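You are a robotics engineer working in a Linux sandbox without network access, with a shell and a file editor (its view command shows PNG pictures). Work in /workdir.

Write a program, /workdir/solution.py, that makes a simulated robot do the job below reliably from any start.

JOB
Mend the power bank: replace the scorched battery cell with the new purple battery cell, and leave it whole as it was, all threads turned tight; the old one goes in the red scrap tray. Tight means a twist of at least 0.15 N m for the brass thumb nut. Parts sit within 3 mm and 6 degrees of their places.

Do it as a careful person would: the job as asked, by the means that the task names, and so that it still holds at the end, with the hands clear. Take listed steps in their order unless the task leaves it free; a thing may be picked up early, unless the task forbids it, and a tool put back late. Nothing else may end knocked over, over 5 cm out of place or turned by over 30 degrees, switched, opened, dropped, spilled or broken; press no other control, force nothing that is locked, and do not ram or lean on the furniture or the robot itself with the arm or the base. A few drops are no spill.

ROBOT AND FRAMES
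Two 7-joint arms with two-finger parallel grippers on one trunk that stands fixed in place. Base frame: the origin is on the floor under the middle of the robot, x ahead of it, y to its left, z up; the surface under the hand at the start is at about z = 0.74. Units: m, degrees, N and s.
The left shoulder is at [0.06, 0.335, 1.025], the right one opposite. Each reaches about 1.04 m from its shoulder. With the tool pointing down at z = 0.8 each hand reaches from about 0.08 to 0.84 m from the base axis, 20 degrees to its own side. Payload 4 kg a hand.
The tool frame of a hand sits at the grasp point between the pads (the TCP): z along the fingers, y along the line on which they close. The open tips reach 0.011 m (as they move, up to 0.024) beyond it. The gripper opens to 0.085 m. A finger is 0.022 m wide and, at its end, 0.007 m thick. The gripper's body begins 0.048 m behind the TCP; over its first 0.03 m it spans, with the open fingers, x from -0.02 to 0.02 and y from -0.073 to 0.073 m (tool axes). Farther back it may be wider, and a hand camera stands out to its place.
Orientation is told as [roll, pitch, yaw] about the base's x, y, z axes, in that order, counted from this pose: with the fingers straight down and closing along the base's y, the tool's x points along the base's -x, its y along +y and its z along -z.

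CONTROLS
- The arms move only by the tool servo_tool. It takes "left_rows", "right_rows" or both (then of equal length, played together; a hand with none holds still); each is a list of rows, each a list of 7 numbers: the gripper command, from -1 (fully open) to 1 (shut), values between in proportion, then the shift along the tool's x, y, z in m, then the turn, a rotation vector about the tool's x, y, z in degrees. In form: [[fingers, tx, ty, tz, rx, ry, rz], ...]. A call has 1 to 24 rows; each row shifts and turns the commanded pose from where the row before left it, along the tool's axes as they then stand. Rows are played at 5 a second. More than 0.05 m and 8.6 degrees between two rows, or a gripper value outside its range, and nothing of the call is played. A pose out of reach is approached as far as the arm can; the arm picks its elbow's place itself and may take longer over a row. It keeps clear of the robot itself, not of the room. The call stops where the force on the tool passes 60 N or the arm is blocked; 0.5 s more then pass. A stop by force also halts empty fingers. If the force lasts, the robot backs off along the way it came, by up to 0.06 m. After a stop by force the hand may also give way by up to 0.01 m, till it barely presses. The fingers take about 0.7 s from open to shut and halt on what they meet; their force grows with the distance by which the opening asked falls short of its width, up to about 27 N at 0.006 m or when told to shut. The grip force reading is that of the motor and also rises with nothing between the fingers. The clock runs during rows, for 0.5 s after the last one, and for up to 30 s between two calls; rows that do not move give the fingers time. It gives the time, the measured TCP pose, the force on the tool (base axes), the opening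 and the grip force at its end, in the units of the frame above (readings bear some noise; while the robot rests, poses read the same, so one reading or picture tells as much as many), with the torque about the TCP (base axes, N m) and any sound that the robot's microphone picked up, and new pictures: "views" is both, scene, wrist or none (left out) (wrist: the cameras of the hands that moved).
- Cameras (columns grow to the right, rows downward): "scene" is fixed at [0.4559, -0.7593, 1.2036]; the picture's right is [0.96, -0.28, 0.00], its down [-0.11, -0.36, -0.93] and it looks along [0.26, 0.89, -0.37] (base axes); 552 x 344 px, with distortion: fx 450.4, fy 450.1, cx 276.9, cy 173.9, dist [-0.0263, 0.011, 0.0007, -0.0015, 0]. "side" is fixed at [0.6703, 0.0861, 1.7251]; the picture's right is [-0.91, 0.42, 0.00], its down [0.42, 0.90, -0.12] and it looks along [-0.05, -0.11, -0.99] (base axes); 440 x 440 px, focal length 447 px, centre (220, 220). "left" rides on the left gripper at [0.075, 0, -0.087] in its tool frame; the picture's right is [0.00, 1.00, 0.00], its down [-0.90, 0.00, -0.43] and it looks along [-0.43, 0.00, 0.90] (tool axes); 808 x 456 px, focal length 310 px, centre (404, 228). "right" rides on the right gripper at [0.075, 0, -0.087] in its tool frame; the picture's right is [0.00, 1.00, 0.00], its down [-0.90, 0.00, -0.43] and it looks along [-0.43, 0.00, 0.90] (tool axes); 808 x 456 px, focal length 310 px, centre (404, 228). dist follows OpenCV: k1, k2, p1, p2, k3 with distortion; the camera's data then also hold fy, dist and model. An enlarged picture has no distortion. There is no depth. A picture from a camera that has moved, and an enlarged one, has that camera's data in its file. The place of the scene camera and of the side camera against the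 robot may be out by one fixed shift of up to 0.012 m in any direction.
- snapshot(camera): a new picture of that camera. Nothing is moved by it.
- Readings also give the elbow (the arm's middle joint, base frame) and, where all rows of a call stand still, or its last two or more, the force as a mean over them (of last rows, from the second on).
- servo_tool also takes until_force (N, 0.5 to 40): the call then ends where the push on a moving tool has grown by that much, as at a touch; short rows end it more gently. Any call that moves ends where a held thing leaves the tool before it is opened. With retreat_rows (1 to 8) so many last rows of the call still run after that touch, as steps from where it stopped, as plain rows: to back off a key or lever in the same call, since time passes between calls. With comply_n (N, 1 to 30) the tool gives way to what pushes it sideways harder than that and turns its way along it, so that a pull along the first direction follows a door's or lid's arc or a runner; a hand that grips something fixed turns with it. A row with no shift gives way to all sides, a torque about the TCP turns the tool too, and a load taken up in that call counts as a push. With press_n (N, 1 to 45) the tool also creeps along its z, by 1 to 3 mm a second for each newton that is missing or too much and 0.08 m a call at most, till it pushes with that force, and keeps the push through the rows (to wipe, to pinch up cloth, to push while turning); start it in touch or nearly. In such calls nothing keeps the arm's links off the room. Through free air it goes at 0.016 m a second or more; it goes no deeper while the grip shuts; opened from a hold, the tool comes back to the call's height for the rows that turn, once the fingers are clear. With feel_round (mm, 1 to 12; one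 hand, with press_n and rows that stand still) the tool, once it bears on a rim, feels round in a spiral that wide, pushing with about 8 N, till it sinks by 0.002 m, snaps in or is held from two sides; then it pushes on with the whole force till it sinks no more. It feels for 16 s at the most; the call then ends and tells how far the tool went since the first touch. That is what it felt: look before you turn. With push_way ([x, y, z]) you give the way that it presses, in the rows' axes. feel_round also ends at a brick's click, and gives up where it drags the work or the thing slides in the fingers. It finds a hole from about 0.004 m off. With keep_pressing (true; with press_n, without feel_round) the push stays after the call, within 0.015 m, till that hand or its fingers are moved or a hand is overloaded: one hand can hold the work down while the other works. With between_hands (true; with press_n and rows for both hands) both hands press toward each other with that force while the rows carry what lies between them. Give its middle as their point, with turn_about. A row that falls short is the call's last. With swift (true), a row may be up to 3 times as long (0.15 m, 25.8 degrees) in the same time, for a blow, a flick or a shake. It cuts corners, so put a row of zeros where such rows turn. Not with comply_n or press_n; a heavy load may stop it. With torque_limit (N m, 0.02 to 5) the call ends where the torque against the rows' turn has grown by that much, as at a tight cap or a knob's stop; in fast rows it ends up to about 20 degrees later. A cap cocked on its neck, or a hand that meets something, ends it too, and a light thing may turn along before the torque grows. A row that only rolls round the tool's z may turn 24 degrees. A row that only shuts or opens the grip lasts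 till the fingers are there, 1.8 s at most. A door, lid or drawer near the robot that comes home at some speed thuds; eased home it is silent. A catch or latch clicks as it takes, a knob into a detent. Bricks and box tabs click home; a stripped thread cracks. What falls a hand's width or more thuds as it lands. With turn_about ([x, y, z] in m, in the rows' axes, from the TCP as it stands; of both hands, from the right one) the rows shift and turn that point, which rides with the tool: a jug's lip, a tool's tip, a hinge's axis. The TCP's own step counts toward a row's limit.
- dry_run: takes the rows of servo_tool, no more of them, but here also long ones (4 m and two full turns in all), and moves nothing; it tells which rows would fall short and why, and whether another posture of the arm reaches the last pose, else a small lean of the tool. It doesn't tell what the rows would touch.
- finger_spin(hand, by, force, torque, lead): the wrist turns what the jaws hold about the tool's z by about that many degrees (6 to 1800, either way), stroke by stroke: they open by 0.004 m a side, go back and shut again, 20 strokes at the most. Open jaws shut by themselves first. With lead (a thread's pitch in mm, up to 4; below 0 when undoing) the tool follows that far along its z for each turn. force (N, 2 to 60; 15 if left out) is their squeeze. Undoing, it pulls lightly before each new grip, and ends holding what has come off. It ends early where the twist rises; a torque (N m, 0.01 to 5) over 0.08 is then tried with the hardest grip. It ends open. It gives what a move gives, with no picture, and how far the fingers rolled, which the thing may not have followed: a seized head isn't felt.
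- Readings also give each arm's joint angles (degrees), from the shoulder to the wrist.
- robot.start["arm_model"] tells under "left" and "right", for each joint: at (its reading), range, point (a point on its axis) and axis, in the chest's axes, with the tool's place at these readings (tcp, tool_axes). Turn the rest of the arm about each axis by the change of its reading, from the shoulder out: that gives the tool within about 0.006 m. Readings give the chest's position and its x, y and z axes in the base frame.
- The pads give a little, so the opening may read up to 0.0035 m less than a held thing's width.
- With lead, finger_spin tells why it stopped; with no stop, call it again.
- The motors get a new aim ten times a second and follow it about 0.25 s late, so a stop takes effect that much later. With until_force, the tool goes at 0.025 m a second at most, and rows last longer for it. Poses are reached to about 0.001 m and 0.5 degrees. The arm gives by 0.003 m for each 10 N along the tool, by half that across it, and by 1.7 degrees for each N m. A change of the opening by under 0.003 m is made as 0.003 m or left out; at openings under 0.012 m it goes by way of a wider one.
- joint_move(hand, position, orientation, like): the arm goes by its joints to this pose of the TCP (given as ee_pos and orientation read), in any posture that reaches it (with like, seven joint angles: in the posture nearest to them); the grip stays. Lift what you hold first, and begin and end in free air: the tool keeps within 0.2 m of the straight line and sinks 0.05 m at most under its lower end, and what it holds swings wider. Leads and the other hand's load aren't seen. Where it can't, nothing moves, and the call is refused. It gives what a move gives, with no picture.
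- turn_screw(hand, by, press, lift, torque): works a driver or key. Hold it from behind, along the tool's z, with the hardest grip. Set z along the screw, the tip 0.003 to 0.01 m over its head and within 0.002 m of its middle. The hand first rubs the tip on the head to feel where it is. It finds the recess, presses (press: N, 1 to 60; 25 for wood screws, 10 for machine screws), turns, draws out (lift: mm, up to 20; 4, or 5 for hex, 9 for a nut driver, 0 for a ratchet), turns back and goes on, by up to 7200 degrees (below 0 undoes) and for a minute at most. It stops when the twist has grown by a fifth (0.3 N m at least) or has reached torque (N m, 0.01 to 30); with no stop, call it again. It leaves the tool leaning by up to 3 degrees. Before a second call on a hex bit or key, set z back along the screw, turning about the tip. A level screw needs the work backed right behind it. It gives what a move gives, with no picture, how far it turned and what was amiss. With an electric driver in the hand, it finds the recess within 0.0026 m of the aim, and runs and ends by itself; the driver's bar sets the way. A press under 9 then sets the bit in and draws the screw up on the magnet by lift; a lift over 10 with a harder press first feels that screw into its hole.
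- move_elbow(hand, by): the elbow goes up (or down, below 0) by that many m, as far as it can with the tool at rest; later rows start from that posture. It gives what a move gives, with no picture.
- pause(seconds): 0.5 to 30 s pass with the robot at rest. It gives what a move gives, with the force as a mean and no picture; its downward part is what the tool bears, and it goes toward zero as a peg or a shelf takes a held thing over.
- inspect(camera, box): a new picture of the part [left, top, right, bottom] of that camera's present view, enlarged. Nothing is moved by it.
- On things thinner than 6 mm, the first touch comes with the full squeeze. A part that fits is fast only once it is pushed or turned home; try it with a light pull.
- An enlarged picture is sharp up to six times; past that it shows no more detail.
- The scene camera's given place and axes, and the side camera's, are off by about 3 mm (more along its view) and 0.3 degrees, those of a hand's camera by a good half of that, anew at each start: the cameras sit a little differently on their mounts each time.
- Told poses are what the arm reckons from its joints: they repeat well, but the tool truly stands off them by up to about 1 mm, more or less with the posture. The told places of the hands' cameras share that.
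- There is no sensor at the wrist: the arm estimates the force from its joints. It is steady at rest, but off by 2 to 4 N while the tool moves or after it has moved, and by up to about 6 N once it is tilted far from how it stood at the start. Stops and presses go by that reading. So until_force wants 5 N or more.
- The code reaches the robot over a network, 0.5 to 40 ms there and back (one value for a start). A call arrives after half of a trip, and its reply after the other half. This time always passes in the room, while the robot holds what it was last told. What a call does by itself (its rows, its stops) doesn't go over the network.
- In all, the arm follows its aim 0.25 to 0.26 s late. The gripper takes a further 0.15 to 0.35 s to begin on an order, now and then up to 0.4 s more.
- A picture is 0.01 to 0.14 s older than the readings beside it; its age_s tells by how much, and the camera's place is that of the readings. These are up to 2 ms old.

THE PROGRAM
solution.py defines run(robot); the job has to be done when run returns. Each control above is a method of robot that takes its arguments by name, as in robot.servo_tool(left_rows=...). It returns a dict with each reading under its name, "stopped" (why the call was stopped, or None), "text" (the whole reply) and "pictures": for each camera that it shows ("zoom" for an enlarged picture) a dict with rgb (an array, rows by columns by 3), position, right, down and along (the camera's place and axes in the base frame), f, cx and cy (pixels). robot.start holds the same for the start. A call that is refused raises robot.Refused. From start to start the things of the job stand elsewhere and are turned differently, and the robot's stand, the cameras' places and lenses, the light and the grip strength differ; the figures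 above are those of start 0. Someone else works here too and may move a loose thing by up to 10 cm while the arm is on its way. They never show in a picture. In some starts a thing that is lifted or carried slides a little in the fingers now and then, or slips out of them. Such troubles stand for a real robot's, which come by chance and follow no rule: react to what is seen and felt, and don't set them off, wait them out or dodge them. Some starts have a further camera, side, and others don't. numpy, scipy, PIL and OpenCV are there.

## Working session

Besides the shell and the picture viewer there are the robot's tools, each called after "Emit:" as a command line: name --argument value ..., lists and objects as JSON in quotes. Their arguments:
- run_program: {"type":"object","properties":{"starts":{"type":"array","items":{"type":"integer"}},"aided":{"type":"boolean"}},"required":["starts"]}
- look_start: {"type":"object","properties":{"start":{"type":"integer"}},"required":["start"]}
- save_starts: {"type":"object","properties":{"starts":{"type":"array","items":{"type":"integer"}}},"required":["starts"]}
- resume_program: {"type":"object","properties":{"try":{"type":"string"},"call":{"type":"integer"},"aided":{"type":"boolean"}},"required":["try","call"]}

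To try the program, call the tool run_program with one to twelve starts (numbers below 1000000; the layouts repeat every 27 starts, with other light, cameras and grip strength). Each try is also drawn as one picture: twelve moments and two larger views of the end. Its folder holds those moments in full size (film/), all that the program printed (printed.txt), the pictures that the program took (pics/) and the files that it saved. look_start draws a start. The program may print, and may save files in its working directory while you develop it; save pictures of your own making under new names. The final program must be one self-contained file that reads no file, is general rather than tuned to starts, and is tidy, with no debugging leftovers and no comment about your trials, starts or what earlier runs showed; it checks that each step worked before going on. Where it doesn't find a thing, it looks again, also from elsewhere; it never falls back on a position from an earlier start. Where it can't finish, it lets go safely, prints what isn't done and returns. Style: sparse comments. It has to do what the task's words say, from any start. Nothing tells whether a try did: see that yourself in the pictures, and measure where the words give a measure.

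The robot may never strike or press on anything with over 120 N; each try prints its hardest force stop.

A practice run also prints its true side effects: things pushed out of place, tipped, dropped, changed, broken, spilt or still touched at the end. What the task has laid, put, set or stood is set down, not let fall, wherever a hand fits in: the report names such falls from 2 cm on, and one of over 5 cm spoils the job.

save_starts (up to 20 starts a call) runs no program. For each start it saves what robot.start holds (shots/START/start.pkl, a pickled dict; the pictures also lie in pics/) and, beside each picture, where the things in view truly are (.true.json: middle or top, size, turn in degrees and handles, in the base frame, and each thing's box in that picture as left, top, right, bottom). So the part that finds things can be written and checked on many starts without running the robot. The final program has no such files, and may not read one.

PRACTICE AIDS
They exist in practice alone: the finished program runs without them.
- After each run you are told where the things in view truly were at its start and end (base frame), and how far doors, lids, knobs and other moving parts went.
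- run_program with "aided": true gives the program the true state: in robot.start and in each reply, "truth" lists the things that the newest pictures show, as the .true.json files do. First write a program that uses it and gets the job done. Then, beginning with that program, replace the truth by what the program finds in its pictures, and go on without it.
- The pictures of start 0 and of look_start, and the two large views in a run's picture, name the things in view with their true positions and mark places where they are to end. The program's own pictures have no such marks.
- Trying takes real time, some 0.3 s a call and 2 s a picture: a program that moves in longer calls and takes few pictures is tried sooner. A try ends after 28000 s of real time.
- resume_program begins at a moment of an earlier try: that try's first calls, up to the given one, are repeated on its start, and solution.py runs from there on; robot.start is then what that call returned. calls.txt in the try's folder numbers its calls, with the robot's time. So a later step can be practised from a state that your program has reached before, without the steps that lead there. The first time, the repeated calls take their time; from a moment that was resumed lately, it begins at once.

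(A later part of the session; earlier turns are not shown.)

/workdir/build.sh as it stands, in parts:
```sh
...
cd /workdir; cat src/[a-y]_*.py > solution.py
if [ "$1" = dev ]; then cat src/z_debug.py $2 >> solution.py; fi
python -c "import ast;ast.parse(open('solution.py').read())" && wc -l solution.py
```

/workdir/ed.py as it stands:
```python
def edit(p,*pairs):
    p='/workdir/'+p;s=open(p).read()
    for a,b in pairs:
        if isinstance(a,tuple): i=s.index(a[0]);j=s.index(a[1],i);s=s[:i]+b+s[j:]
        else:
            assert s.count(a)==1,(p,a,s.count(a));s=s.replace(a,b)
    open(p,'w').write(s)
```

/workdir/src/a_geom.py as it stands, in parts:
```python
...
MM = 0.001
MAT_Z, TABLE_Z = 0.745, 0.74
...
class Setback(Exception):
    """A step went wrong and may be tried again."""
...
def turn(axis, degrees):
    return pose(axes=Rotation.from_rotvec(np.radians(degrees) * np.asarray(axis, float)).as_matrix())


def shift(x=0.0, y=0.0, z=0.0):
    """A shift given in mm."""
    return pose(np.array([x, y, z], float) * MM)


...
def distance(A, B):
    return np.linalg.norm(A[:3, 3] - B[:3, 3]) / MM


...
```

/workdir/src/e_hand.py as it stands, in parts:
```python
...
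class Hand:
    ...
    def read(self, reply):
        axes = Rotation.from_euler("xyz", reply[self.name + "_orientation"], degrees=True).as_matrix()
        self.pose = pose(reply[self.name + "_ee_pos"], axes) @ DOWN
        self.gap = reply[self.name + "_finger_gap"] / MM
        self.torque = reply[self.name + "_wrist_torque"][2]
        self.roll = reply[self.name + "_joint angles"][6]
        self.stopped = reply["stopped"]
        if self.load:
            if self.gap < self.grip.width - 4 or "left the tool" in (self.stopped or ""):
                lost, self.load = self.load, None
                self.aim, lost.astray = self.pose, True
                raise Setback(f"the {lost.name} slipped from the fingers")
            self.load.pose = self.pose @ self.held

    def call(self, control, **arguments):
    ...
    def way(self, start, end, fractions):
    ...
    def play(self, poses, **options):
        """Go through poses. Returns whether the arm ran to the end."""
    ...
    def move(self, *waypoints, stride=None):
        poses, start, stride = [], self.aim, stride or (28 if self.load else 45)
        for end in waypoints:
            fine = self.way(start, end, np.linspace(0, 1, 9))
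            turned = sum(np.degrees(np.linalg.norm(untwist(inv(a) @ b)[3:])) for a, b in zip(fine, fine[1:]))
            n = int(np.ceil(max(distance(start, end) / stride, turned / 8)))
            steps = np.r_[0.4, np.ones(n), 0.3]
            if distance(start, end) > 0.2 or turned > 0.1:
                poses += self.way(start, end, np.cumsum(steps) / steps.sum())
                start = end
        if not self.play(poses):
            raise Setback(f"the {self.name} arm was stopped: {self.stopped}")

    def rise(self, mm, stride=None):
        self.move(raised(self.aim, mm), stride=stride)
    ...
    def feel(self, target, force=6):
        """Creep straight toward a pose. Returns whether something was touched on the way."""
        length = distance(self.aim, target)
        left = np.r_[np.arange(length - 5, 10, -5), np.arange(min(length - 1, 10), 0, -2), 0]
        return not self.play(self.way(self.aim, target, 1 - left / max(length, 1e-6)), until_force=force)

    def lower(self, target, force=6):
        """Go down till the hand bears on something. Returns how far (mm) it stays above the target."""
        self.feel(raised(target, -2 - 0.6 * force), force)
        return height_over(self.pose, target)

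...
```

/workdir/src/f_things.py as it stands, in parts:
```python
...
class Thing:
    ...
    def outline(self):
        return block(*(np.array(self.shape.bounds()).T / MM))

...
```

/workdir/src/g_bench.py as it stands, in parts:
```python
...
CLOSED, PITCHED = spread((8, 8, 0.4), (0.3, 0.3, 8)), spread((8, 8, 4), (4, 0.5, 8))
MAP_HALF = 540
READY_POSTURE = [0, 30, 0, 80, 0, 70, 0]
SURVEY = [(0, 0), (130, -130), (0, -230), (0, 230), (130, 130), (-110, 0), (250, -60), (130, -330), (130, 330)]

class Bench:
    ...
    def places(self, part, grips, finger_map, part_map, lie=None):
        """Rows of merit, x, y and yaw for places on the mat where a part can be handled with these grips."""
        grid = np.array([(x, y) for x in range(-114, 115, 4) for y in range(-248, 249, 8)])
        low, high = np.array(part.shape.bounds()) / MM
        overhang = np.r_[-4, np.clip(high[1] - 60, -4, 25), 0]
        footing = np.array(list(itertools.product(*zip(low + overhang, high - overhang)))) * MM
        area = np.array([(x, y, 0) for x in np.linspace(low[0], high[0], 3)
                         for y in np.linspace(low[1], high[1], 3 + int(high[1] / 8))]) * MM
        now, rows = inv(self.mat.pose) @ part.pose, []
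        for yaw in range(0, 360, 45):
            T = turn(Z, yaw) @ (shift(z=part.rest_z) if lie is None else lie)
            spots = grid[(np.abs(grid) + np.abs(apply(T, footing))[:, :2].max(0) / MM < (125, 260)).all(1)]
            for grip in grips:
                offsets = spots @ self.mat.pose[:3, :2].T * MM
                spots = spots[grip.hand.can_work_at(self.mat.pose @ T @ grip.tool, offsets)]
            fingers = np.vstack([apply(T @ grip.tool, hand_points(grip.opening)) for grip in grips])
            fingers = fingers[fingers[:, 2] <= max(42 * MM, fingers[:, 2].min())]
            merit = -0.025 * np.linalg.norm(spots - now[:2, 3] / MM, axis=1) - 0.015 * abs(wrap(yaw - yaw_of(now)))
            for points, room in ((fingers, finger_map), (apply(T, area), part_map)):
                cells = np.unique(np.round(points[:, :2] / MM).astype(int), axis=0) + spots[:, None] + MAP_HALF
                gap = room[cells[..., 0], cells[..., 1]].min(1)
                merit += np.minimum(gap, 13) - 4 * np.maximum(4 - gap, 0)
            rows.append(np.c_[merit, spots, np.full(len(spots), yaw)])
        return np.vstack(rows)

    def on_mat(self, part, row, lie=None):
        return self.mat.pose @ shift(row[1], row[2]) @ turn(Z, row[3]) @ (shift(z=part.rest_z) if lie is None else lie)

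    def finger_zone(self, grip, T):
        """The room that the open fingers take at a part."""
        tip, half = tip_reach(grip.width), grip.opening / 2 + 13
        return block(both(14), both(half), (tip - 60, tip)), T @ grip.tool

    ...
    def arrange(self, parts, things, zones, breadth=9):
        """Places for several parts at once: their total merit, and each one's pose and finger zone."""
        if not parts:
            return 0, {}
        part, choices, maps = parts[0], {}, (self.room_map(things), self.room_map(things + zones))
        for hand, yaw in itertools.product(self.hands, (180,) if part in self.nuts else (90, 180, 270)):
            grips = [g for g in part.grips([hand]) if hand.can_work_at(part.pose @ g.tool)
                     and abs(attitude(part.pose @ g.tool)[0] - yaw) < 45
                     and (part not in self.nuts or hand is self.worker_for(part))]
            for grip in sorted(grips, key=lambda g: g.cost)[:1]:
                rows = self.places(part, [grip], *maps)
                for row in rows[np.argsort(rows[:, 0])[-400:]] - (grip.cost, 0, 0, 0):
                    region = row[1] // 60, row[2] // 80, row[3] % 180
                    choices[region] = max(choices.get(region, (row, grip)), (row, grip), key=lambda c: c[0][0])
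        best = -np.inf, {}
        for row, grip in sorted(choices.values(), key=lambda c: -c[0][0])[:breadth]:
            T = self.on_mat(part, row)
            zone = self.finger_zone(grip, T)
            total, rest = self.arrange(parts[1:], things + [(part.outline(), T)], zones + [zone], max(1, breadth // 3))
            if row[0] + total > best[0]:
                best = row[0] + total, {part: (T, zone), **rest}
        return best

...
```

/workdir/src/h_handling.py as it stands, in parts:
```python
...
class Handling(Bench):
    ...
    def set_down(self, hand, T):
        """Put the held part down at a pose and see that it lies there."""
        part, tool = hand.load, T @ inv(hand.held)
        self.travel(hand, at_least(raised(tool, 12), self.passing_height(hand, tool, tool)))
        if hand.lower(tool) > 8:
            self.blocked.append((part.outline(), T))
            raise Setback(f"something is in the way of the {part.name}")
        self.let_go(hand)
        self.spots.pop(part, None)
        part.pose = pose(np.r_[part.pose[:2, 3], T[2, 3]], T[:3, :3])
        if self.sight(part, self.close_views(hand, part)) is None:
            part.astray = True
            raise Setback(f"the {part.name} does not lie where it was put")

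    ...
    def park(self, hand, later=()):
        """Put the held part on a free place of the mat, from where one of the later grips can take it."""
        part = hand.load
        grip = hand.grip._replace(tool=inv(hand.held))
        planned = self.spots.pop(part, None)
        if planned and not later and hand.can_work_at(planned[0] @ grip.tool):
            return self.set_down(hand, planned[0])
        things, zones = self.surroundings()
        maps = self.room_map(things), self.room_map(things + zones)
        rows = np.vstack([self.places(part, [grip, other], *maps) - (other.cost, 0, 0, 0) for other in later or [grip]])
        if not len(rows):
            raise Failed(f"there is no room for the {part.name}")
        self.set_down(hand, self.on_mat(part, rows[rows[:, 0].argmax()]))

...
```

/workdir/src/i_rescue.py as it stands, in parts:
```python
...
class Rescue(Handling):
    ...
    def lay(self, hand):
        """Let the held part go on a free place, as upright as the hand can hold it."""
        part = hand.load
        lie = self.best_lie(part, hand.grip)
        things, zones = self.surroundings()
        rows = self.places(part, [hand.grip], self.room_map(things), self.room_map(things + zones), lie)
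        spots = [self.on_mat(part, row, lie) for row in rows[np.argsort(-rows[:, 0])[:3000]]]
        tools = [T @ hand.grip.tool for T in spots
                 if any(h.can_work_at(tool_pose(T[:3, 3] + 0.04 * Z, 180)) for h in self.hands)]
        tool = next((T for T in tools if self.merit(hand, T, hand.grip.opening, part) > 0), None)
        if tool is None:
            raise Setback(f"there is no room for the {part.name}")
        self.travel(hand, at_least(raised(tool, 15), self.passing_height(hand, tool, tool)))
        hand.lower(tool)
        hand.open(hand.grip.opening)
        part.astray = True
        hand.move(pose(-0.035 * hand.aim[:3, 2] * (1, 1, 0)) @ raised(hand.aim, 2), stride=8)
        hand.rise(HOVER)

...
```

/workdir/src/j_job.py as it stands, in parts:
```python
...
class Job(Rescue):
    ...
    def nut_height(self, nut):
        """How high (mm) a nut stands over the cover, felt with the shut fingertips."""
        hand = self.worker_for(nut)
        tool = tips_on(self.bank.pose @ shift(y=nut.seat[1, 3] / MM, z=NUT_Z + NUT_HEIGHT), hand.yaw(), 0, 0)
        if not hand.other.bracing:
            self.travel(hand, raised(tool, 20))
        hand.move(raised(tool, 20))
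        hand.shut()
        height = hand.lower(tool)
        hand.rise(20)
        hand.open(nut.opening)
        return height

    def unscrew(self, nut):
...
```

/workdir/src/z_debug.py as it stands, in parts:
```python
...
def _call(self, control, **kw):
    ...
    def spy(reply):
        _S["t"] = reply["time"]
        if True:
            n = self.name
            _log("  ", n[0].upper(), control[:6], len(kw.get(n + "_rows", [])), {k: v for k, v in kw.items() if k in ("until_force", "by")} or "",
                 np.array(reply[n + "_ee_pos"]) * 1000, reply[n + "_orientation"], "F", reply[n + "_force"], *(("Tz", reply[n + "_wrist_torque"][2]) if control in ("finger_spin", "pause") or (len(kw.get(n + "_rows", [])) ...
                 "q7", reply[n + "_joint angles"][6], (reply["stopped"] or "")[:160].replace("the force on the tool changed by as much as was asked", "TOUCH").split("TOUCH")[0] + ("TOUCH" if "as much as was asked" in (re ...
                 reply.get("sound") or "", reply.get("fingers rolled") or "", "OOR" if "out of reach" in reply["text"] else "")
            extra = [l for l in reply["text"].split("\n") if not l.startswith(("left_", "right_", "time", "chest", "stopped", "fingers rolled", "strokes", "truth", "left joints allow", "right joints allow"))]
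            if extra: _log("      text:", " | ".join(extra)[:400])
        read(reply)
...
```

```bash
cd /workdir && grep -E ' R (servo|joint|finger)|>> (press_bank|screw_on|put_on|load_cell|tighten|nut_height)' runs/040_start151/log.txt | awk '$2>=440 && $2<=460' | cut -c1-150; echo; awk '/>> load_cell/{f=1} f' runs/040_start152/log.txt | grep -E 'fit#|place|held|-> lower|until|!!' | cut -c1-190 | head -34
```

```text
[ 440  838.8]    R servo_ 1  [ 603.7 -211.1  815.4] [-0.2, -0.1, -145.0] F [0.5, -0.3, 0.0] Tz 0.24 gap 24.0 q7 3.2    
[ 441  839.5]    R servo_ 1  [ 603.7 -211.3  815.4] [-0.3, -0.1, -153.3] F [0.4, 0.2, 0.9] Tz 0.26 gap 24.8 q7 -3.6    
[ 442  840.3]    R servo_ 1  [ 603.6 -211.4  815.3] [-0.3, -0.2, -161.4] F [1.1, -0.4, 0.0] Tz 0.07 gap 24.8 q7 -10.8    
[ 443  841.0]    R servo_ 1  [ 603.9 -211.4  815.4] [-0.3, -0.2, -169.7] F [1.5, -0.6, 0.7] Tz -0.02 gap 24.8 q7 -17.8    
[ 444  841.7]    R servo_ 1  [ 603.8 -211.4  815.4] [-0.2, -0.4, -177.8] F [1.3, -0.3, 0.3] Tz -0.18 gap 24.0 q7 -24.4    
[ 445  842.5]    R servo_ 1  [ 603.4 -211.4  815.3] [0.0, -0.1, 174.9] F [1.1, -0.5, 0.0] Tz 0.42 gap 24.4 q7 -30.7    
[ 446  843.2]    R servo_ 1  [ 603.2 -211.4  815.3] [-0.1, -0.1, 166.7] F [1.2, -1.3, 0.5] Tz 0.13 gap 24.8 q7 -37.3    
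[ 447  843.9]    R servo_ 1  [ 603.5 -211.3  815.4] [0.2, -0.2, 158.4] F [-0.6, -2.3, 0.5] Tz -0.01 gap 24.8 q7 -44.2    
[ 448  844.7]    R servo_ 1  [ 603.7 -211.5  815.4] [0.1, -0.2, 150.1] F [0.6, 0.1, 0.4] Tz -0.16 gap 24.4 q7 -51.7    
[ 449  845.4]    R servo_ 1  [ 603.8 -211.6  815.4] [0.1, -0.2, 142.7] F [0.9, -0.4, -0.1] Tz 0.12 gap 23.6 q7 -57.6    
[ 450  846.1]    R servo_ 1  [ 603.7 -211.6  815.3] [0.0, -0.2, 134.9] F [0.5, 0.1, 0.6] Tz 0.2 gap 24.4 q7 -63.9    
[ 451  847.3]    R servo_ 1  [ 603.7 -211.6  815.4] [0.0, -0.2, 134.4] F [0.3, 0.5, 0.5] gap 35.2 q7 -64.3    
[ 451  847.3] >> nut_height nut
[ 452  848.4]    R servo_ 3  [ 603.3 -210.8  845.4] [0.1, -0.2, 134.4] F [0.4, 0.2, 0.1] gap 35.2 q7 -63.9    
[ 453  849.7]    R servo_ 1  [ 603.3 -210.8  845.4] [0.0, -0.2, 134.4] F [0.4, 0.1, 0.4] gap 0.0 q7 -63.9    
[ 454  852.0]    R servo_ 9 {'until_force': 6} [ 603.9 -210.9  820.6] [0.0, -0.2, 134.4] F [0.4, -0.6, 2.3] gap 0.0 q7 -64.1    
[ 455  853.2]    R servo_ 3  [ 603.3 -211.   840.4] [0.0, -0.2, 134.4] F [0.3, 0.0, 1.1] gap 0.0 q7 -63.8    
[ 456  854.5]    R servo_ 1  [ 603.3 -211.   840.4] [0.0, -0.2, 134.4] F [0.3, 0.1, 1.0] gap 36.0 q7 -63.8    
[ 458  857.0] >> screw_on nut
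[ 460  860.6]    R servo_ 9  [ 440.  -400.7  985.7] [0.1, -0.1, -179.9] F [0.5, -0.1, 0.5] gap 36.0 q7 3.1    

[ 225  522.9] fit#50 bank pic [34, 35] play 9 score 0.75 [605.73 -89.35 745.98  -0.22  -0.14   0.27] moved [ 1.1   0.81  0.98 -0.22 -0.14  0.23]  0.4s
[ 225  522.9]    place [605.72 -89.25 758.25   0.     0.     0.27] error [ 0.03 -0.05 -0.98  0.22  0.14  0.  ]
[ 228  528.5] fit#51 new cell pic [36] play 9 score 0.83 [ 732.62 -278.89  755.69    0.14   -0.    115.64] moved [ 0.17  0.38  1.39  0.14 -0.   -0.14]  0.2s
[ 231  532.9]    R servo_ 8 {'until_force': 6} [ 728.4 -280.7  773. ] [-0.1, 24.0, -154.2] F [-0.6, 0.1, 1.4] gap 29.1 q7 15.3    
[ 236  540.3] fit#52 new cell pic [38, 37] play 7 score 0.83 [604.41 -89.42 787.97  -1.32   0.09   0.69] moved [-0.01  0.19  2.05 -1.42  0.    0.13]  0.1s
[ 236  540.3]    held [  -0.1     4.44   18.   -179.94  -22.8   -90.16] nominal [   0.      4.83   18.97 -180.    -24.    -90.  ]
[ 241  546.1]    R servo_ 8 {'until_force': 6} [605.7 -85.7 790.6] [-0.1, 23.1, 90.0] F [0.0, 0.3, 0.6] gap 17.9 q7 -116.6 stopped in row 5 (right hand): TOUCH   
[ 241  546.1]    -> lower 7.35
[ 244  547.7] fit#53 new cell pic [40, 39] play 7 score 0.80 [605.76 -88.5  789.75  -0.19  -0.13   0.16] moved [-0.1   0.17  0.56 -0.39 -0.   -0.05]  0.1s
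[ 244  547.7]    held [  -0.11    4.38   18.43 -179.96  -22.63  -90.1 ] nominal [   0.      4.83   18.97 -180.    -24.    -90.  ]
[ 250  554.4]    R servo_ 8 {'until_force': 6} [605.4 -85.9 790.8] [0.0, 22.4, 90.3] F [-0.2, -1.1, 0.2] gap 17.9 q7 -116.0 stopped in row 5 (right hand): TOUCH   
[ 250  554.4]    -> lower 7.12
[ 253  555.9] fit#54 new cell pic [42, 41] play 7 score 0.83 [605.32 -89.84 790.4   -0.7   -0.06   0.47] moved [-0.14  0.17  1.04 -0.93 -0.   -0.05]  0.1s
[ 253  555.9]    held [  -0.07    4.16   18.42 -179.99  -21.92  -90.04] nominal [   0.      4.83   18.97 -180.    -24.    -90.  ]
[ 256  559.9]    R servo_ 8 {'until_force': 6} [605.4 -84.  789.9] [-0.2, 21.9, 90.3] F [0.6, -1.4, -0.1] gap 17.9 q7 -116.0 stopped in row 5 (right hand): TOUCH   
[ 256  559.9]    -> lower 6.23
[ 259  561.4] fit#55 new cell pic [44, 43] play 7 score 0.85 [606.02 -88.34 790.6    0.38   0.38   0.4 ] moved [-0.06  0.09  1.22  0.26 -0.    0.01]  0.1s
[ 259  561.4]    held [  -0.12    4.4    18.13 -179.98  -22.4   -90.05] nominal [   0.      4.83   18.97 -180.    -24.    -90.  ]
[ 259  561.4] !! bring_home the new cell does not go into its place
[ 259  561.4] !! load_cell the new cell does not go into its place
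[ 262  568.2]    R servo_ 10 {'until_force': 6} [ 718.8 -164.9  772.9] [0.0, 22.6, 90.1] F [1.3, -1.6, 0.1] gap 17.9 q7 -108.7 stopped in row 10 (right hand): TOUCH   
[ 262  568.2]    -> lower 0.47
[ 265  570.5] fit#56 new cell pic [45] play 9 score 0.87 [ 719.09 -169.36  755.29   -0.66    0.1     0.17] moved [ 0.17 -0.    0.99 -0.66  0.1   0.07]  0.2s
[ 268  575.6] fit#57 bank pic [46] play 9 score 0.75 [606.99 -89.67 746.15   0.12  -0.11   0.27] moved [ 1.26 -0.33  1.15  0.12 -0.11 -0.  ]  0.3s
[ 268  575.6] fit#58 tray pic [46] play 9 score 0.52 [708.32 -50.2  742.94   0.02   0.01 -29.2 ] moved [ 0.19  1.11 -2.06  0.02  0.01  0.27]  0.1s
[ 268  575.6] fit#59 cradle pic [46] play 9 score 0.96 [ 677.08 -288.67  749.11   -0.04   -0.05    0.4 ] moved [ 0.71  1.17  4.11 -0.04 -0.05 -0.06]  0.1s
[ 268  575.6] fit#60 cover pic [46] play 9 score 1.00 [ 532.73 -177.38  745.15   -0.13   -0.01    0.38] moved [ 0.74  0.02  0.15 -0.13 -0.01  0.06]  0.2s
[ 268  575.6] fit#61 retainer pic [46] play 9 score 1.00 [544.53  77.38 747.36  -0.21   0.14  -0.03] moved [ 1.53 -0.04  2.36 -0.21  0.14  0.09]  0.1s
[ 268  575.6] fit#62 board pic [46] play 9 score 0.99 [674.24  88.54 745.93   0.16   0.03   0.26] moved [1.76 1.73 0.93 0.16 0.03 0.29]  0.1s
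[ 268  575.6] fit#63 nut pic [46] play 9 score 0.88 [ 674.14 -200.02  747.36   -0.03   -0.     13.48] moved [ 1.66  0.54  2.36 -0.03 -0.   -0.17]  0.1s
[ 268  575.6] fit#64 nut pic [46] play 9 score 0.90 [608.59 104.97 743.45  -0.03   0.     4.47] moved [ 2.11  2.07 -1.55 -0.03  0.    0.98]  0.1s
[ 268  575.6] fit#65 new cell pic [46] play 9 score 0.66 [ 719.94 -168.58  758.39   -0.16   -0.     -0.48] moved [ 0.85  0.78  4.09 -0.16 -0.   -0.65]  0.1s
[ 272  581.8] fit#66 bank pic [47, 48] play 9 score 0.75 [605.93 -89.71 746.08  -0.18  -0.15   0.35] moved [-1.06 -0.04  1.08 -0.18 -0.15  0.08]  0.5s
[ 272  581.8]    place [605.93 -89.61 758.25   0.     0.     0.35] error [ 0.03 -0.04 -1.08  0.18  0.15 -0.  ]
```

```bash
cd /workdir && awk '$2>=454 && $2<=455' runs/040_start151/log.txt | cut -c1-400; cat runs/040_*/log.txt | grep 'text:' | sed -E 's/^.*text: //; s/[0-9.]+/N/g' | sort | uniq -c | sort -rn | cut -c1-250 | head; awk '/>> load_cell/{f=1} f' runs/040_start152/log.txt | grep -E 'fit#|place|held|-> lower|until|!!' | cut -c1-190 | sed -n 35,44p; echo; awk '/>> load_cell/{f=1} f' runs/040_start161/log.txt | grep -E 'fit#.* (bank|new)|place|held|-> lower|until|!!' | cut -c1-190 | sed -n 6,42p
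```

```text
[ 454  852.0]    R servo_ 9 {'until_force': 6} [ 603.9 -210.9  820.6] [0.0, -0.2, 134.4] F [0.4, -0.6, 2.3] gap 0.0 q7 -64.1    
[ 454  852.0]    -> lower -0.54
[ 455  853.2]    R servo_ 3  [ 603.3 -211.   840.4] [0.0, -0.2, 134.4] F [0.3, 0.0, 1.1] gap 0.0 q7 -63.8    
    125 hardest press of base, trunk or arm so far: N N | stops so far: N
     11 heard: snap
     11 heard: pop
      6 the left upper arm leant on something, up to N N | hardest press of base, trunk or arm so far: N N | stops so far: N
      1 the left tool went since the first touch: [N, -N, -N]
      1 the left tool went since the first touch: [-N, N, -N]
[ 275  585.2] fit#67 new cell pic [49] play 9 score 0.80 [ 719.   -169.64  755.94   -0.54   -0.01    0.14] moved [-0.93 -1.06 -2.45 -0.38 -0.01  0.62]  0.2s
[ 280  591.7]    R servo_ 9 {'until_force': 6} [ 718.8 -169.5  772.8] [0.3, -0.1, 90.2] F [0.1, -0.7, 1.5] gap 28.5 q7 -94.4    
[ 285  596.7] fit#68 new cell pic [51, 50] play 7 score 0.84 [605.22 -89.54 788.11  -0.49   0.3    0.12] moved [ 0.01  0.23  1.6  -0.59 -0.   -0.08]  0.1s
[ 285  596.7]    held [  -0.13   -0.23   18.17 -180.      0.41  -89.92] nominal [ -0.    -0.    18.69 180.     0.   -90.  ]
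[ 289  602.3]    R servo_ 8 {'until_force': 6} [606.1 -89.9 777.3] [0.2, -0.6, 90.2] F [0.8, -0.7, 1.4] gap 17.9 q7 -99.2    
[ 289  602.3]    -> lower -6.12
[ 290  604.1]    R servo_ 6 {'until_force': 14} [606.1 -89.9 776.7] [0.2, -0.4, 90.2] F [-0.9, -1.6, 3.2] gap 17.9 q7 -99.4 stopped in row 6 (right hand): TOUCH   
[ 290  604.1]    -> lower 0.28
[ 295  611.7]    R servo_ 11 {'until_force': 25} [606.5 -82.4 792.1] [-0.4, -0.6, 90.6] F [-0.9, -0.3, 3.7] gap 0.0 q7 -100.0 stopped in row 11 (right hand): TOUCH   
[ 295  611.7]    -> lower 0.36

[ 243  559.8] fit#53 bank pic [37, 38] play 9 score 0.76 [554.68 -40.49 746.19   0.25  -0.02   0.66] moved [-0.36 -0.33  1.19  0.25 -0.02 -0.47]  0.5s
[ 243  559.8]    place [554.68 -40.39 758.25   0.     0.     0.66] error [ 0.    0.05 -1.19 -0.25  0.02 -0.  ]
[ 247  567.7] fit#54 new cell pic [39] play 9 score 0.91 [ 674.73 -158.75  755.13    0.17    0.    179.98] moved [-0.58 -0.49  0.83  0.17  0.   -0.15]  0.2s
[ 251  573.3]    R servo_ 9 {'until_force': 6} [ 674.4 -159.6  772.6] [0.2, -0.4, -89.7] F [-0.9, 0.6, 1.3] gap 28.0 q7 59.7    
[ 257  582.7] fit#55 new cell pic [41, 40] play 7 score 0.87 [555.02 -40.25 786.73  -0.69  -0.1    0.7 ] moved [-0.01  0.04  1.12 -0.39 -0.   -0.  ]  0.1s
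[ 257  582.7]    held [   0.01   -0.43   18.75 -180.      0.64  -90.  ] nominal [ -0.    -0.    18.69 180.     0.   -90.  ]
[ 261  587.7]    R servo_ 8 {'until_force': 6} [554.1 -41.2 790.7] [0.0, -0.3, 90.7] F [-2.1, -1.1, 1.4] gap 18.5 q7 -108.8 stopped in row 5 (right hand): TOUCH   
[ 261  587.7]    -> lower 6.7
[ 264  589.2] fit#56 new cell pic [43, 42] play 7 score 0.88 [555.31 -40.92 789.71   0.05  -0.4    0.7 ] moved [ 0.   -0.2   1.25 -0.11  0.    0.01]  0.1s
[ 264  589.2]    held [  0.    -0.53  18.68 180.     1.   -90.01] nominal [ -0.    -0.    18.69 180.     0.   -90.  ]
[ 269  595.3]    R servo_ 8 {'until_force': 6} [554.9 -41.7 789.8] [0.0, -0.9, 90.6] F [-1.1, 0.8, -1.6] gap 18.5 q7 -108.2 stopped in row 5 (right hand): TOUCH   
[ 269  595.3]    -> lower 5.87
[ 272  597.0] fit#57 new cell pic [45, 44] play 7 score 0.88 [554.48 -41.58 791.99  -1.12  -0.3    0.58] moved [-0.   -0.17  1.46 -1.33 -0.   -0.03]  0.1s
[ 272  597.0]    held [  -0.     -1.06   18.38 -180.      2.57  -89.98] nominal [ -0.    -0.    18.69 180.     0.   -90.  ]
[ 278  603.9]    R servo_ 8 {'until_force': 6} [554.6 -41.  789.7] [-0.1, -2.6, 90.6] F [0.6, -0.7, 0.0] gap 18.5 q7 -106.6 stopped in row 5 (right hand): TOUCH   
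[ 278  603.9]    -> lower 6.07
[ 281  605.5] fit#58 new cell pic [47, 46] play 7 score 0.90 [555.1  -39.53 791.43   1.41  -0.1    0.68] moved [-0.02 -0.2   1.31  1.38 -0.    0.1 ]  0.1s
[ 281  605.5]    held [  0.01  -0.69  18.28 180.     1.43 -90.08] nominal [ -0.    -0.    18.69 180.     0.   -90.  ]
[ 281  605.5] !! bring_home the new cell does not go into its place
[ 281  605.5] !! load_cell the new cell does not go into its place
[ 284  612.7]    R servo_ 10 {'until_force': 6} [ 670.8 -176.1  772.3] [-0.1, -1.4, 90.1] F [-2.2, -1.2, 0.7] gap 18.0 q7 -93.9 stopped in row 10 (right hand): TOUCH   
[ 284  612.7]    -> lower -0.28
[ 287  615.1] fit#59 new cell pic [48] play 9 score 0.91 [ 671.32 -175.38  755.29    0.09   -0.      0.1 ] moved [ 0.49  0.04  0.99  0.09 -0.    0.02]  0.2s
[ 290  620.5] fit#60 bank pic [49] play 9 score 0.84 [553.46 -40.86 746.28   0.07  -0.03   0.66] moved [-1.23 -0.35  1.28  0.07 -0.03  0.  ]  0.3s
[ 290  620.5] fit#68 new cell pic [49] play 9 score 0.80 [ 669.98 -175.16  755.33    0.7     0.01    0.34] moved [-1.34  0.22  1.03  0.7   0.01  0.24]  0.1s
[ 294  627.0] fit#69 bank pic [50, 51] play 9 score 0.76 [554.71 -40.87 745.88   0.26  -0.01   0.66] moved [ 1.26 -0.03  0.88  0.26 -0.01 -0.01]  0.4s
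[ 294  627.0]    place [554.71 -40.77 758.25   0.     0.     0.66] error [ 0.    0.06 -0.88 -0.26  0.01  0.  ]
[ 297  631.2] fit#70 new cell pic [52] play 9 score 0.91 [ 671.4  -175.49  755.08    0.09    0.      0.14] moved [ 1.41 -0.34  0.78  0.09  0.   -0.2 ]  0.2s
[ 301  637.5]    R servo_ 9 {'until_force': 6} [ 671.4 -175.5  773. ] [-0.1, -0.1, 90.0] F [-1.0, -1.6, 0.0] gap 28.5 q7 -94.7    
[ 306  643.2] fit#71 new cell pic [54, 53] play 7 score 0.91 [554.73 -41.26 787.8    0.11   0.1    0.61] moved [-0.04 -0.32  1.09 -0.09  0.    0.01]  0.1s
[ 306  643.2]    held [  0.04   0.02  18.48 180.     0.35 -90.01] nominal [ -0.    -0.    18.69 180.     0.   -90.  ]
[ 309  647.9]    R servo_ 8 {'until_force': 6} [554.2 -40.9 778.4] [-0.1, -0.6, 90.6] F [-1.3, -0.6, -1.6] gap 18.0 q7 -107.9    
[ 309  647.9]    -> lower -5.33
[ 310  649.7]    R servo_ 6 {'until_force': 14} [554.6 -40.5 776.9] [-0.1, -0.5, 90.5] F [-2.0, 0.2, -0.1] gap 18.0 q7 -108.1 stopped in row 6 (right hand): TOUCH   
[ 310  649.7]    -> lower 0.17
[ 315  657.3]    R servo_ 11 {'until_force': 25} [555.2 -33.5 791.2] [-0.4, -0.4, 90.5] F [-0.3, -2.7, 3.1] gap 0.0 q7 -109.0 stopped in row 11 (right hand): TOUCH   
[ 315  657.3]    -> lower -0.53
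```

```bash
cd /workdir && cat rv.py | head -40; python rv.py 040_start152 52 55 69 50
```

```text
"""rv.py RUN ids... : overlay recorded fits (id suffix 'r' = refit with the present code)"""
exec(open('/workdir/dev.py').read())
def shapes(filled): return {'mat':mat_shape(),'bank':base_shape(filled),'tray':tray_shape(),'cradle':cradle_shape(),'cover':cover_shape(),'retainer':retainer_shape(),'board':board_shape(),'nut':nut_shape(),'scorched cell':cell_shape('brown'),'new cell':cell_shape('purple'),'?':fingertip_shape(85.2)}
def unpack(L):
    out=[]
    for n,sol,P in L:
        s=Shape();s.solids=sol;out.append((s,P))
    return out
def record(run,i):
    r=pickle.load(open(f'/workdir/runs/{run}/fits.pkl','rb'))[i]
    files=[f for f in sorted(glob.glob(f'/workdir/runs/{run}/pics/*.png'),key=lambda f:int(f.split('/')[-1].split('_')[0])) if '/000_' not in f]
    r['V']=[View(load(files[k-1]),c,unpack(b)) for k,c,b in r['views']];r['shape']=shapes(r['filled'])[r['name']];r['O']=unpack(r['others'])
    for n in r.get('on',[]): r['shape']=r['shape'].carrying(shapes(())[n],np.array([0,0,DIVIDER_Z+6*(n=='board')])*MM)
    return r
def refit(r): return fit(r['shape'],r['T0'],r['V'],r['play'],r['swing'],r['slack'],others=r['O'],taken=r['taken'])
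if __name__=='__main__':
    ims=[];run=None
    for a in sys.argv[1:]:
        if '_' in a: run=a;continue
        r=record(run,int(a.rstrip('r')));T,s=refit(r) if a[-1]=='r' else (r['T'],r['score'])
        print(run,a,r['name'],round(s,2),sh(T))
        for v in r['V']:
            v.blockers+=r['O'];im=draw(v,[(r['shape'],T)],900/v.size[0]);cv2.putText(im,f"{run[-7:]} {a} {r['name']} {s:.2f}",(5,20),0,.6,(255,255,0),2);ims.append(im)
    save(ims,cols=min(2,len(ims)))
040_start152 52 new cell 0.83 [604.41 -89.42 787.97  -1.32   0.09   0.69]
040_start152 55 new cell 0.85 [606.02 -88.34 790.6    0.38   0.38   0.4 ]
040_start152 69 new cell 0.87 [606.17 -89.79 760.38  -0.66  -0.     0.26]
040_start152 50 bank 0.75 [605.73 -89.35 745.98  -0.22  -0.14   0.27]
```

View /tmp/m.png

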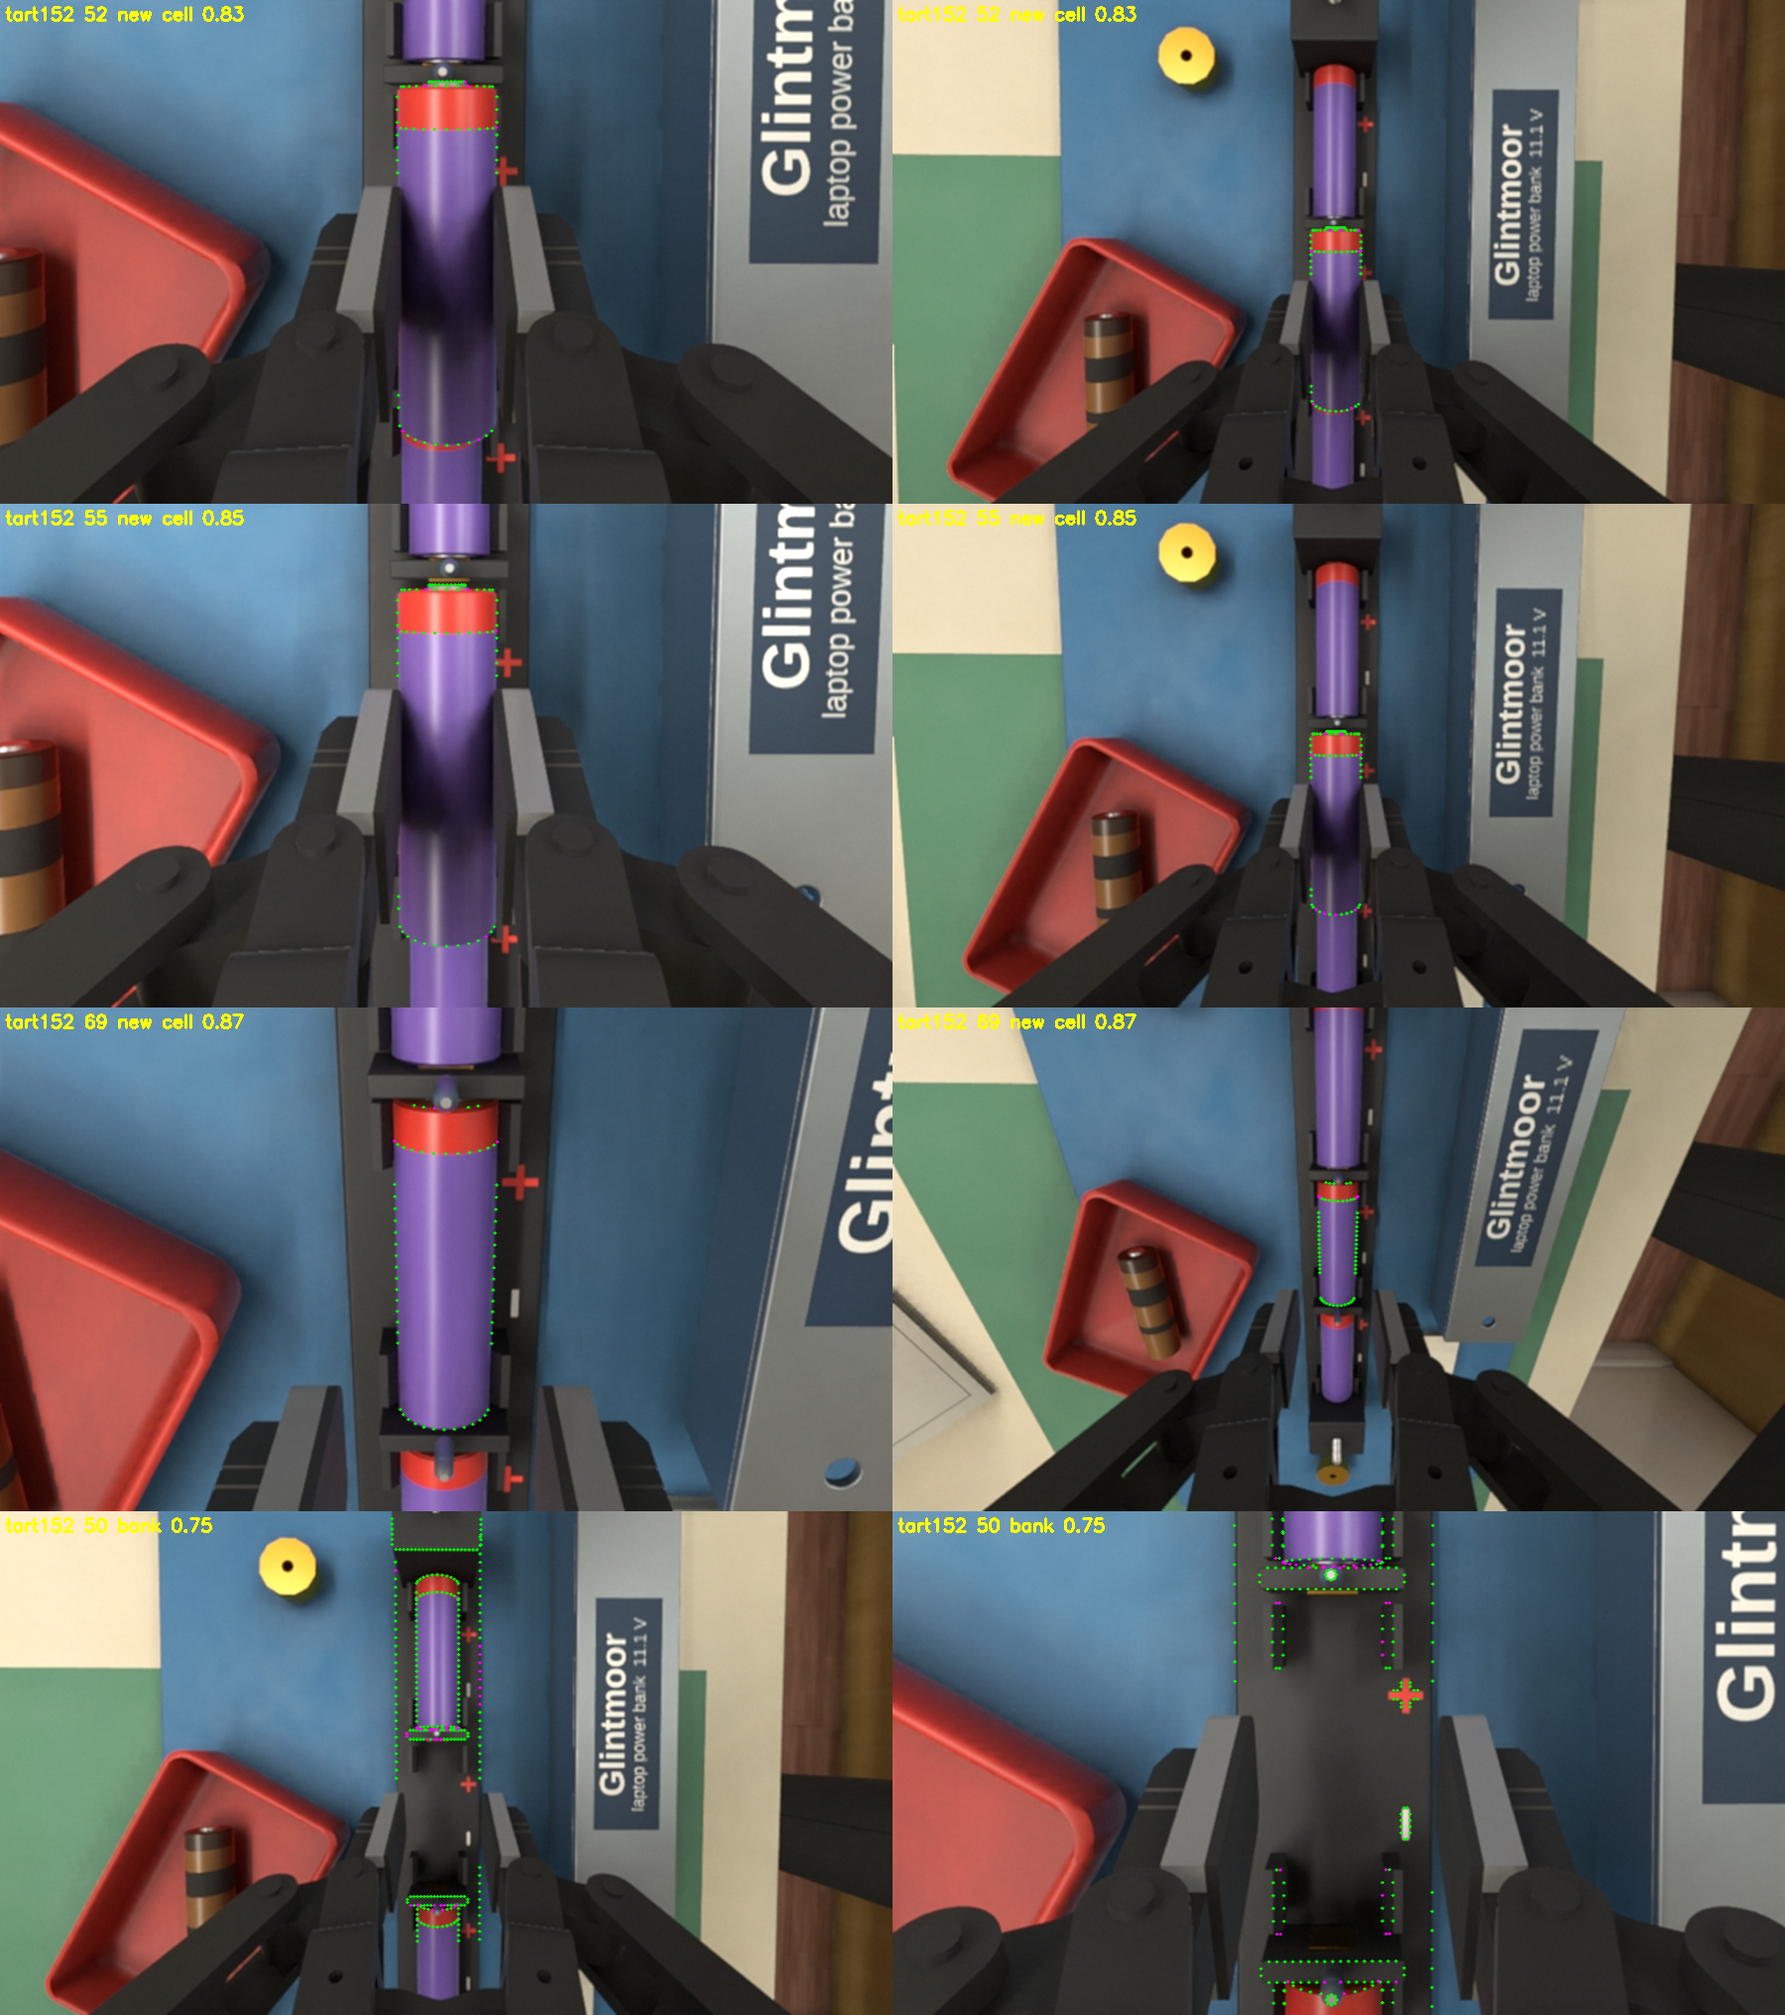

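```bash
cd /workdir && python - <<'E'
from ed import edit
edit('src/e_hand.py',
('''        self.stopped = reply["stopped"]
''','''        self.elbow = reply[self.name + "_elbow"]
        self.stopped = reply["stopped"]
'''),
('''        if not self.play(poses):
            raise Setback(f"the {self.name} arm was stopped: {self.stopped}")

''','''        for i, (_, stage) in enumerate(itertools.groupby(poses, self.sideways_stage)):
            if i and self.side * (self.elbow[1] - self.shoulder[1]) > 0.08:
                self.call("move_elbow", hand=self.name, by=0.1)
            if not self.play(list(stage)):
                raise Setback(f"the {self.name} arm was stopped: {self.stopped}")

    def sideways_stage(self, T):
        """A hand that leans far sideways swings the elbow out toward the wall, so it does so in stages."""
        return max(1, np.degrees(np.arcsin(-0.999 * self.side * T[1, 2])) // 15)

'''),
('''        return not self.play(self.way(self.aim, target, 1 - left / max(length, 1e-6)), until_force=force)
''','''        touched = not self.play(self.way(self.aim, target, 1 - left / max(length, 1e-6)), until_force=force)
        if distance(self.pose, self.aim) > 3:
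            self.aim = self.pose
        return touched
'''))
edit('src/g_bench.py',
('''MAP_HALF = 540
''','''MAP_HALF = 540
LEDGE_X = -155  # the strip of table in front of the mat, for when the mat is full
'''),
('''            for grip in grips:
                offsets = spots''','''            if part.span > 100 and yaw % 180 == 0 and lie is None:
                spots = np.vstack([spots, [(LEDGE_X, y) for y in np.unique(spots[:, 1])]])
            for grip in grips:
                offsets = spots'''),
('''            for points, room in ((fingers''','''            merit -= 24 * (spots[:, 0] == LEDGE_X)
            for points, room in ((fingers'''),
('''    def on_mat(self, part, row, lie=None):
        return self.mat.pose @ shift(row[1], row[2]) @ turn(Z, row[3]) @ (shift(z=part.rest_z) if lie is None else lie)
''','''    def place_at(self, part, row, lie=None):
        _, x, y, yaw = row
        floor = self.mat.pose @ shift(x, y, (TABLE_Z - MAT_Z) / MM * (x == LEDGE_X)) @ turn(Z, yaw)
        return floor @ (shift(z=part.rest_z) if lie is None else lie)
'''),
('self.on_mat(part, row)','self.place_at(part, row)'))
edit('src/h_handling.py',
('''        if hand.lower(tool) > 8:
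            self.blocked.append((part.outline(), T))
            raise Setback(f"something is in the way of the {part.name}")
''','''        height = hand.lower(tool)
        if height > 8 or height < -4.5 and T[2, 3] < MAT_Z - 2 * MM:
            self.blocked += [(part.outline(), T), self.finger_zone(hand.grip, T)]
            raise Setback(f"the {part.name} cannot be put down there")
'''),
('self.on_mat(part, rows','self.place_at(part, rows'))
edit('src/i_rescue.py',('self.on_mat(part, row, lie)','self.place_at(part, row, lie)'))
edit('src/z_debug.py',('''"q7", reply[n + "_joint angles"][6],''','''"q7", reply[n + "_joint angles"][6], "ey", round(reply[n + "_elbow"][1], 2),'''))
E
grep -n on_mat src/*.py; cat fake.py
```

```text
src/g_bench.py:123:        on_mat = self.mat.pose is None or (np.abs((inv(self.mat.pose) @ T)[:2, 3]) < (0.127, 0.262)).all()
src/g_bench.py:124:        z = thing.pose[2, 3] if thing.seated else (MAT_Z if on_mat else TABLE_Z) + thing.rest_z * MM
import sys,time,os
exec(open('/workdir/dev.py').read())
def layout(k):
    seen={}
    for f in glob.glob(f'/workdir/shots/{k}/pics/*.true.json'):
        for t in json.load(open(f))['things']:
            if 'centre' in t: seen[t['name']]=t
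    b=seen['power bank cover']['centre'];P={}
    P['bank']=level(b[0],b[1],MAT_Z);P['mat']=level(b[0]+.01,b[1],MAT_Z);P['cradle']=level(b[0]+.07,b[1]-.2,MAT_Z)
    t=seen.get('red scrap tray',dict(centre=[b[0]+.082,b[1]+.19],yaw=-90));P['tray']=level(*t['centre'][:2],MAT_Z,t['yaw']+90)
    t=seen['purple battery cell'];P['new cell']=level(*t['centre'],t['yaw']+90)
    return P
class Fake:
    class Refused(Exception): pass
    def __init__(s,k):
        s.start=pickle.load(open(f'/workdir/shots/{k}/start.pkl','rb'));s.r=dict(s.start);s.t=0;s.T={};s.width=0;s.maxs=0
        for n in('left','right'):
            s.T[n]=pose(s.r[n+'_ee_pos'],Rotation.from_euler('xyz',s.r[n+'_orientation'],degrees=True).as_matrix())@DOWN
        s.yaw={}
    def rep(s,**k):
        for n,T in s.T.items():
            s.r[n+'_ee_pos']=list(T[:3,3]);s.r[n+'_orientation']=list(Rotation.from_matrix((T@DOWN)[:3,:3]).as_euler('xyz',degrees=True))
            if n in s.yaw: s.r[n+'_joint angles']=[0]*6+[(s.yaw[n]-200)*.8 if n=='right' else (160-s.yaw[n])*.8]
        return {**s.r,'text':'','stopped':None,'time':s.t,**k}
    def joint_move(s,hand,position,orientation,like):
        s.T[hand]=tool_pose(position,orientation[2]);s.yaw[hand]=orientation[2];s.t+=14;return s.rep()
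    def servo_tool(s,left_rows=None,right_rows=None,**k):
        n,rows=('left',left_rows) if left_rows else ('right',right_rows);assert 1<=len(rows)<=24
        for r in rows:
            assert np.linalg.norm(r[1:4])<=.05 and (np.linalg.norm(r[4:])<=8.6 or (np.linalg.norm(r[4:6])<1e-6 and abs(r[6])<24)) and -1<=r[0]<=1,r
            s.T[n]=s.T[n]@twist(np.r_[r[1:4],np.radians(r[4:])]);s.yaw[n]+=wrap(attitude(s.T[n])[0]-s.yaw[n])
            assert abs(s.yaw[n]-(200 if n=='right' else 160))<165,s.yaw
            h=getattr(job,n);st=h.stretch(s.T[n]);s.maxs=max(s.maxs,st)
            if st>.735: print('   OUT OF REACH',n,sh(s.T[n]),round(st,3))
        g=(1-rows[-1][0])/2*85;s.r[n+'_finger_gap']=(max(g,(h.load and h.grip.width) or s.widths.get(n,0)) if g==0 else g)*MM
        s.n1=getattr(s,'n1',0)+1 if len(rows)==1 else 0;s.r[n+'_wrist_torque']=[0,0,.03*s.n1];s.t+=.2*len(rows)+.6;return s.rep()
    def finger_spin(s,hand,by,**k):
        s.t+=50
        if by>0: s.r[hand+'_finger_gap']=.036;return s.rep(stopped='the twist rose to the torque asked for')
        return s.rep()
class V:
    def colour_match(s,*a): return 1
    def share(s,c,p): return 0 if c=='red' else float(np.linalg.norm(p.mean(0)[:2]-job.bank.pose[:2,3]-(0,SL*MM))>.03)
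def look(s,*a): global npic;npic+=1;return V()
Hand.look=look;Hand.calibrate=lambda s:True
def lower(s,target,force=0): s.feel(target);return 0
Hand.lower=lower
def fit(shape,T,views,play,*a,**k):
    if play>100:
        for t in [job.mat,job.bank,job.tray,job.cradle,job.new_cell]:
            if t.shape.rods is shape.rods: return P[t.name],1
        if shape is job.cover.shape: return P['bank']@job.cover.seat,1
    return T,1
cg=Job.choose_grip
def choose(s,part,grips):
    t=time.time();r=cg(s,part,grips)
    if r[1]:
        robot.widths[r[1].hand.name]=r[1].width
        if V1 or r[0]<4 or part is s.new_cell: print('   grip',part.name,round(r[0],1),r[1].hand.name,'cost',round(r[1].cost,1),'yaw/lean',round(attitude(part.pose@r[1].tool)[0]),np.degrees(attitude(part.pose@r[1].tool)[1]),r[1].opening,f'{time.time()-t:.1f}s')
    else: print('   no grip',part.name)
    return r
Job.choose_grip=choose
def plan_view(job,extra):
    im=np.full((640,420,3),235,np.uint8)
    def px(p): q=apply(inv(job.mat.pose),p);return np.c_[q[:,0]*1000+150,320-q[:,1]*1000].astype(np.int32)
    def poly(s,T,c,fill=True):
        h=cv2.convexHull(px(apply(T,s.skin(1))));cv2.fillConvexPoly(im,h,c) if fill else cv2.polylines(im,[h],True,c)
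    poly(job.mat.outline(),job.mat.pose,(120,160,220))
    for t,c in((job.bank,(40,40,40)),(job.tray,(200,40,40)),(job.cradle,(240,170,190)),(job.new_cell,(140,60,200))): poly(t.outline(),t.pose,c)
    for p,(T,z) in job.spots.items(): poly(p.outline(),T,dict(cover=(150,150,150),retainer=(255,255,240),board=(30,130,60),nut=(230,200,0))[p.name]);poly(*z,(0,0,0),False)
    cv2.putText(im,extra,(5,20),0,.7,(0,0,0),2);return im
pl=Job.plan_places
def plan(s):
    t=time.time();pl(s);ims.append(plan_view(s,str(k)));print(f'   plan {time.time()-t:.1f}s',len(s.spots))
Job.plan_places=plan
ims=[];V1=len(sys.argv)==2
for k in map(int,sys.argv[1:]) if len(sys.argv)>1 else range(27):
    SL=(0,71,-71)[k%3] if 'END' in os.environ else 0;P=layout(k);robot=Fake(k);robot.widths={};job=Job(robot);npic=0;print('layout',k)
    for name,step in job.steps():
        try: step()
        except (Setback,Failed) as e: print('   FAIL',name,e);break
    job.stand_back();print(f'   time {robot.t:.0f} pics {npic} max stretch {robot.maxs:.3f}')
save(ims,cols=min(7,len(ims)),w=280)
```

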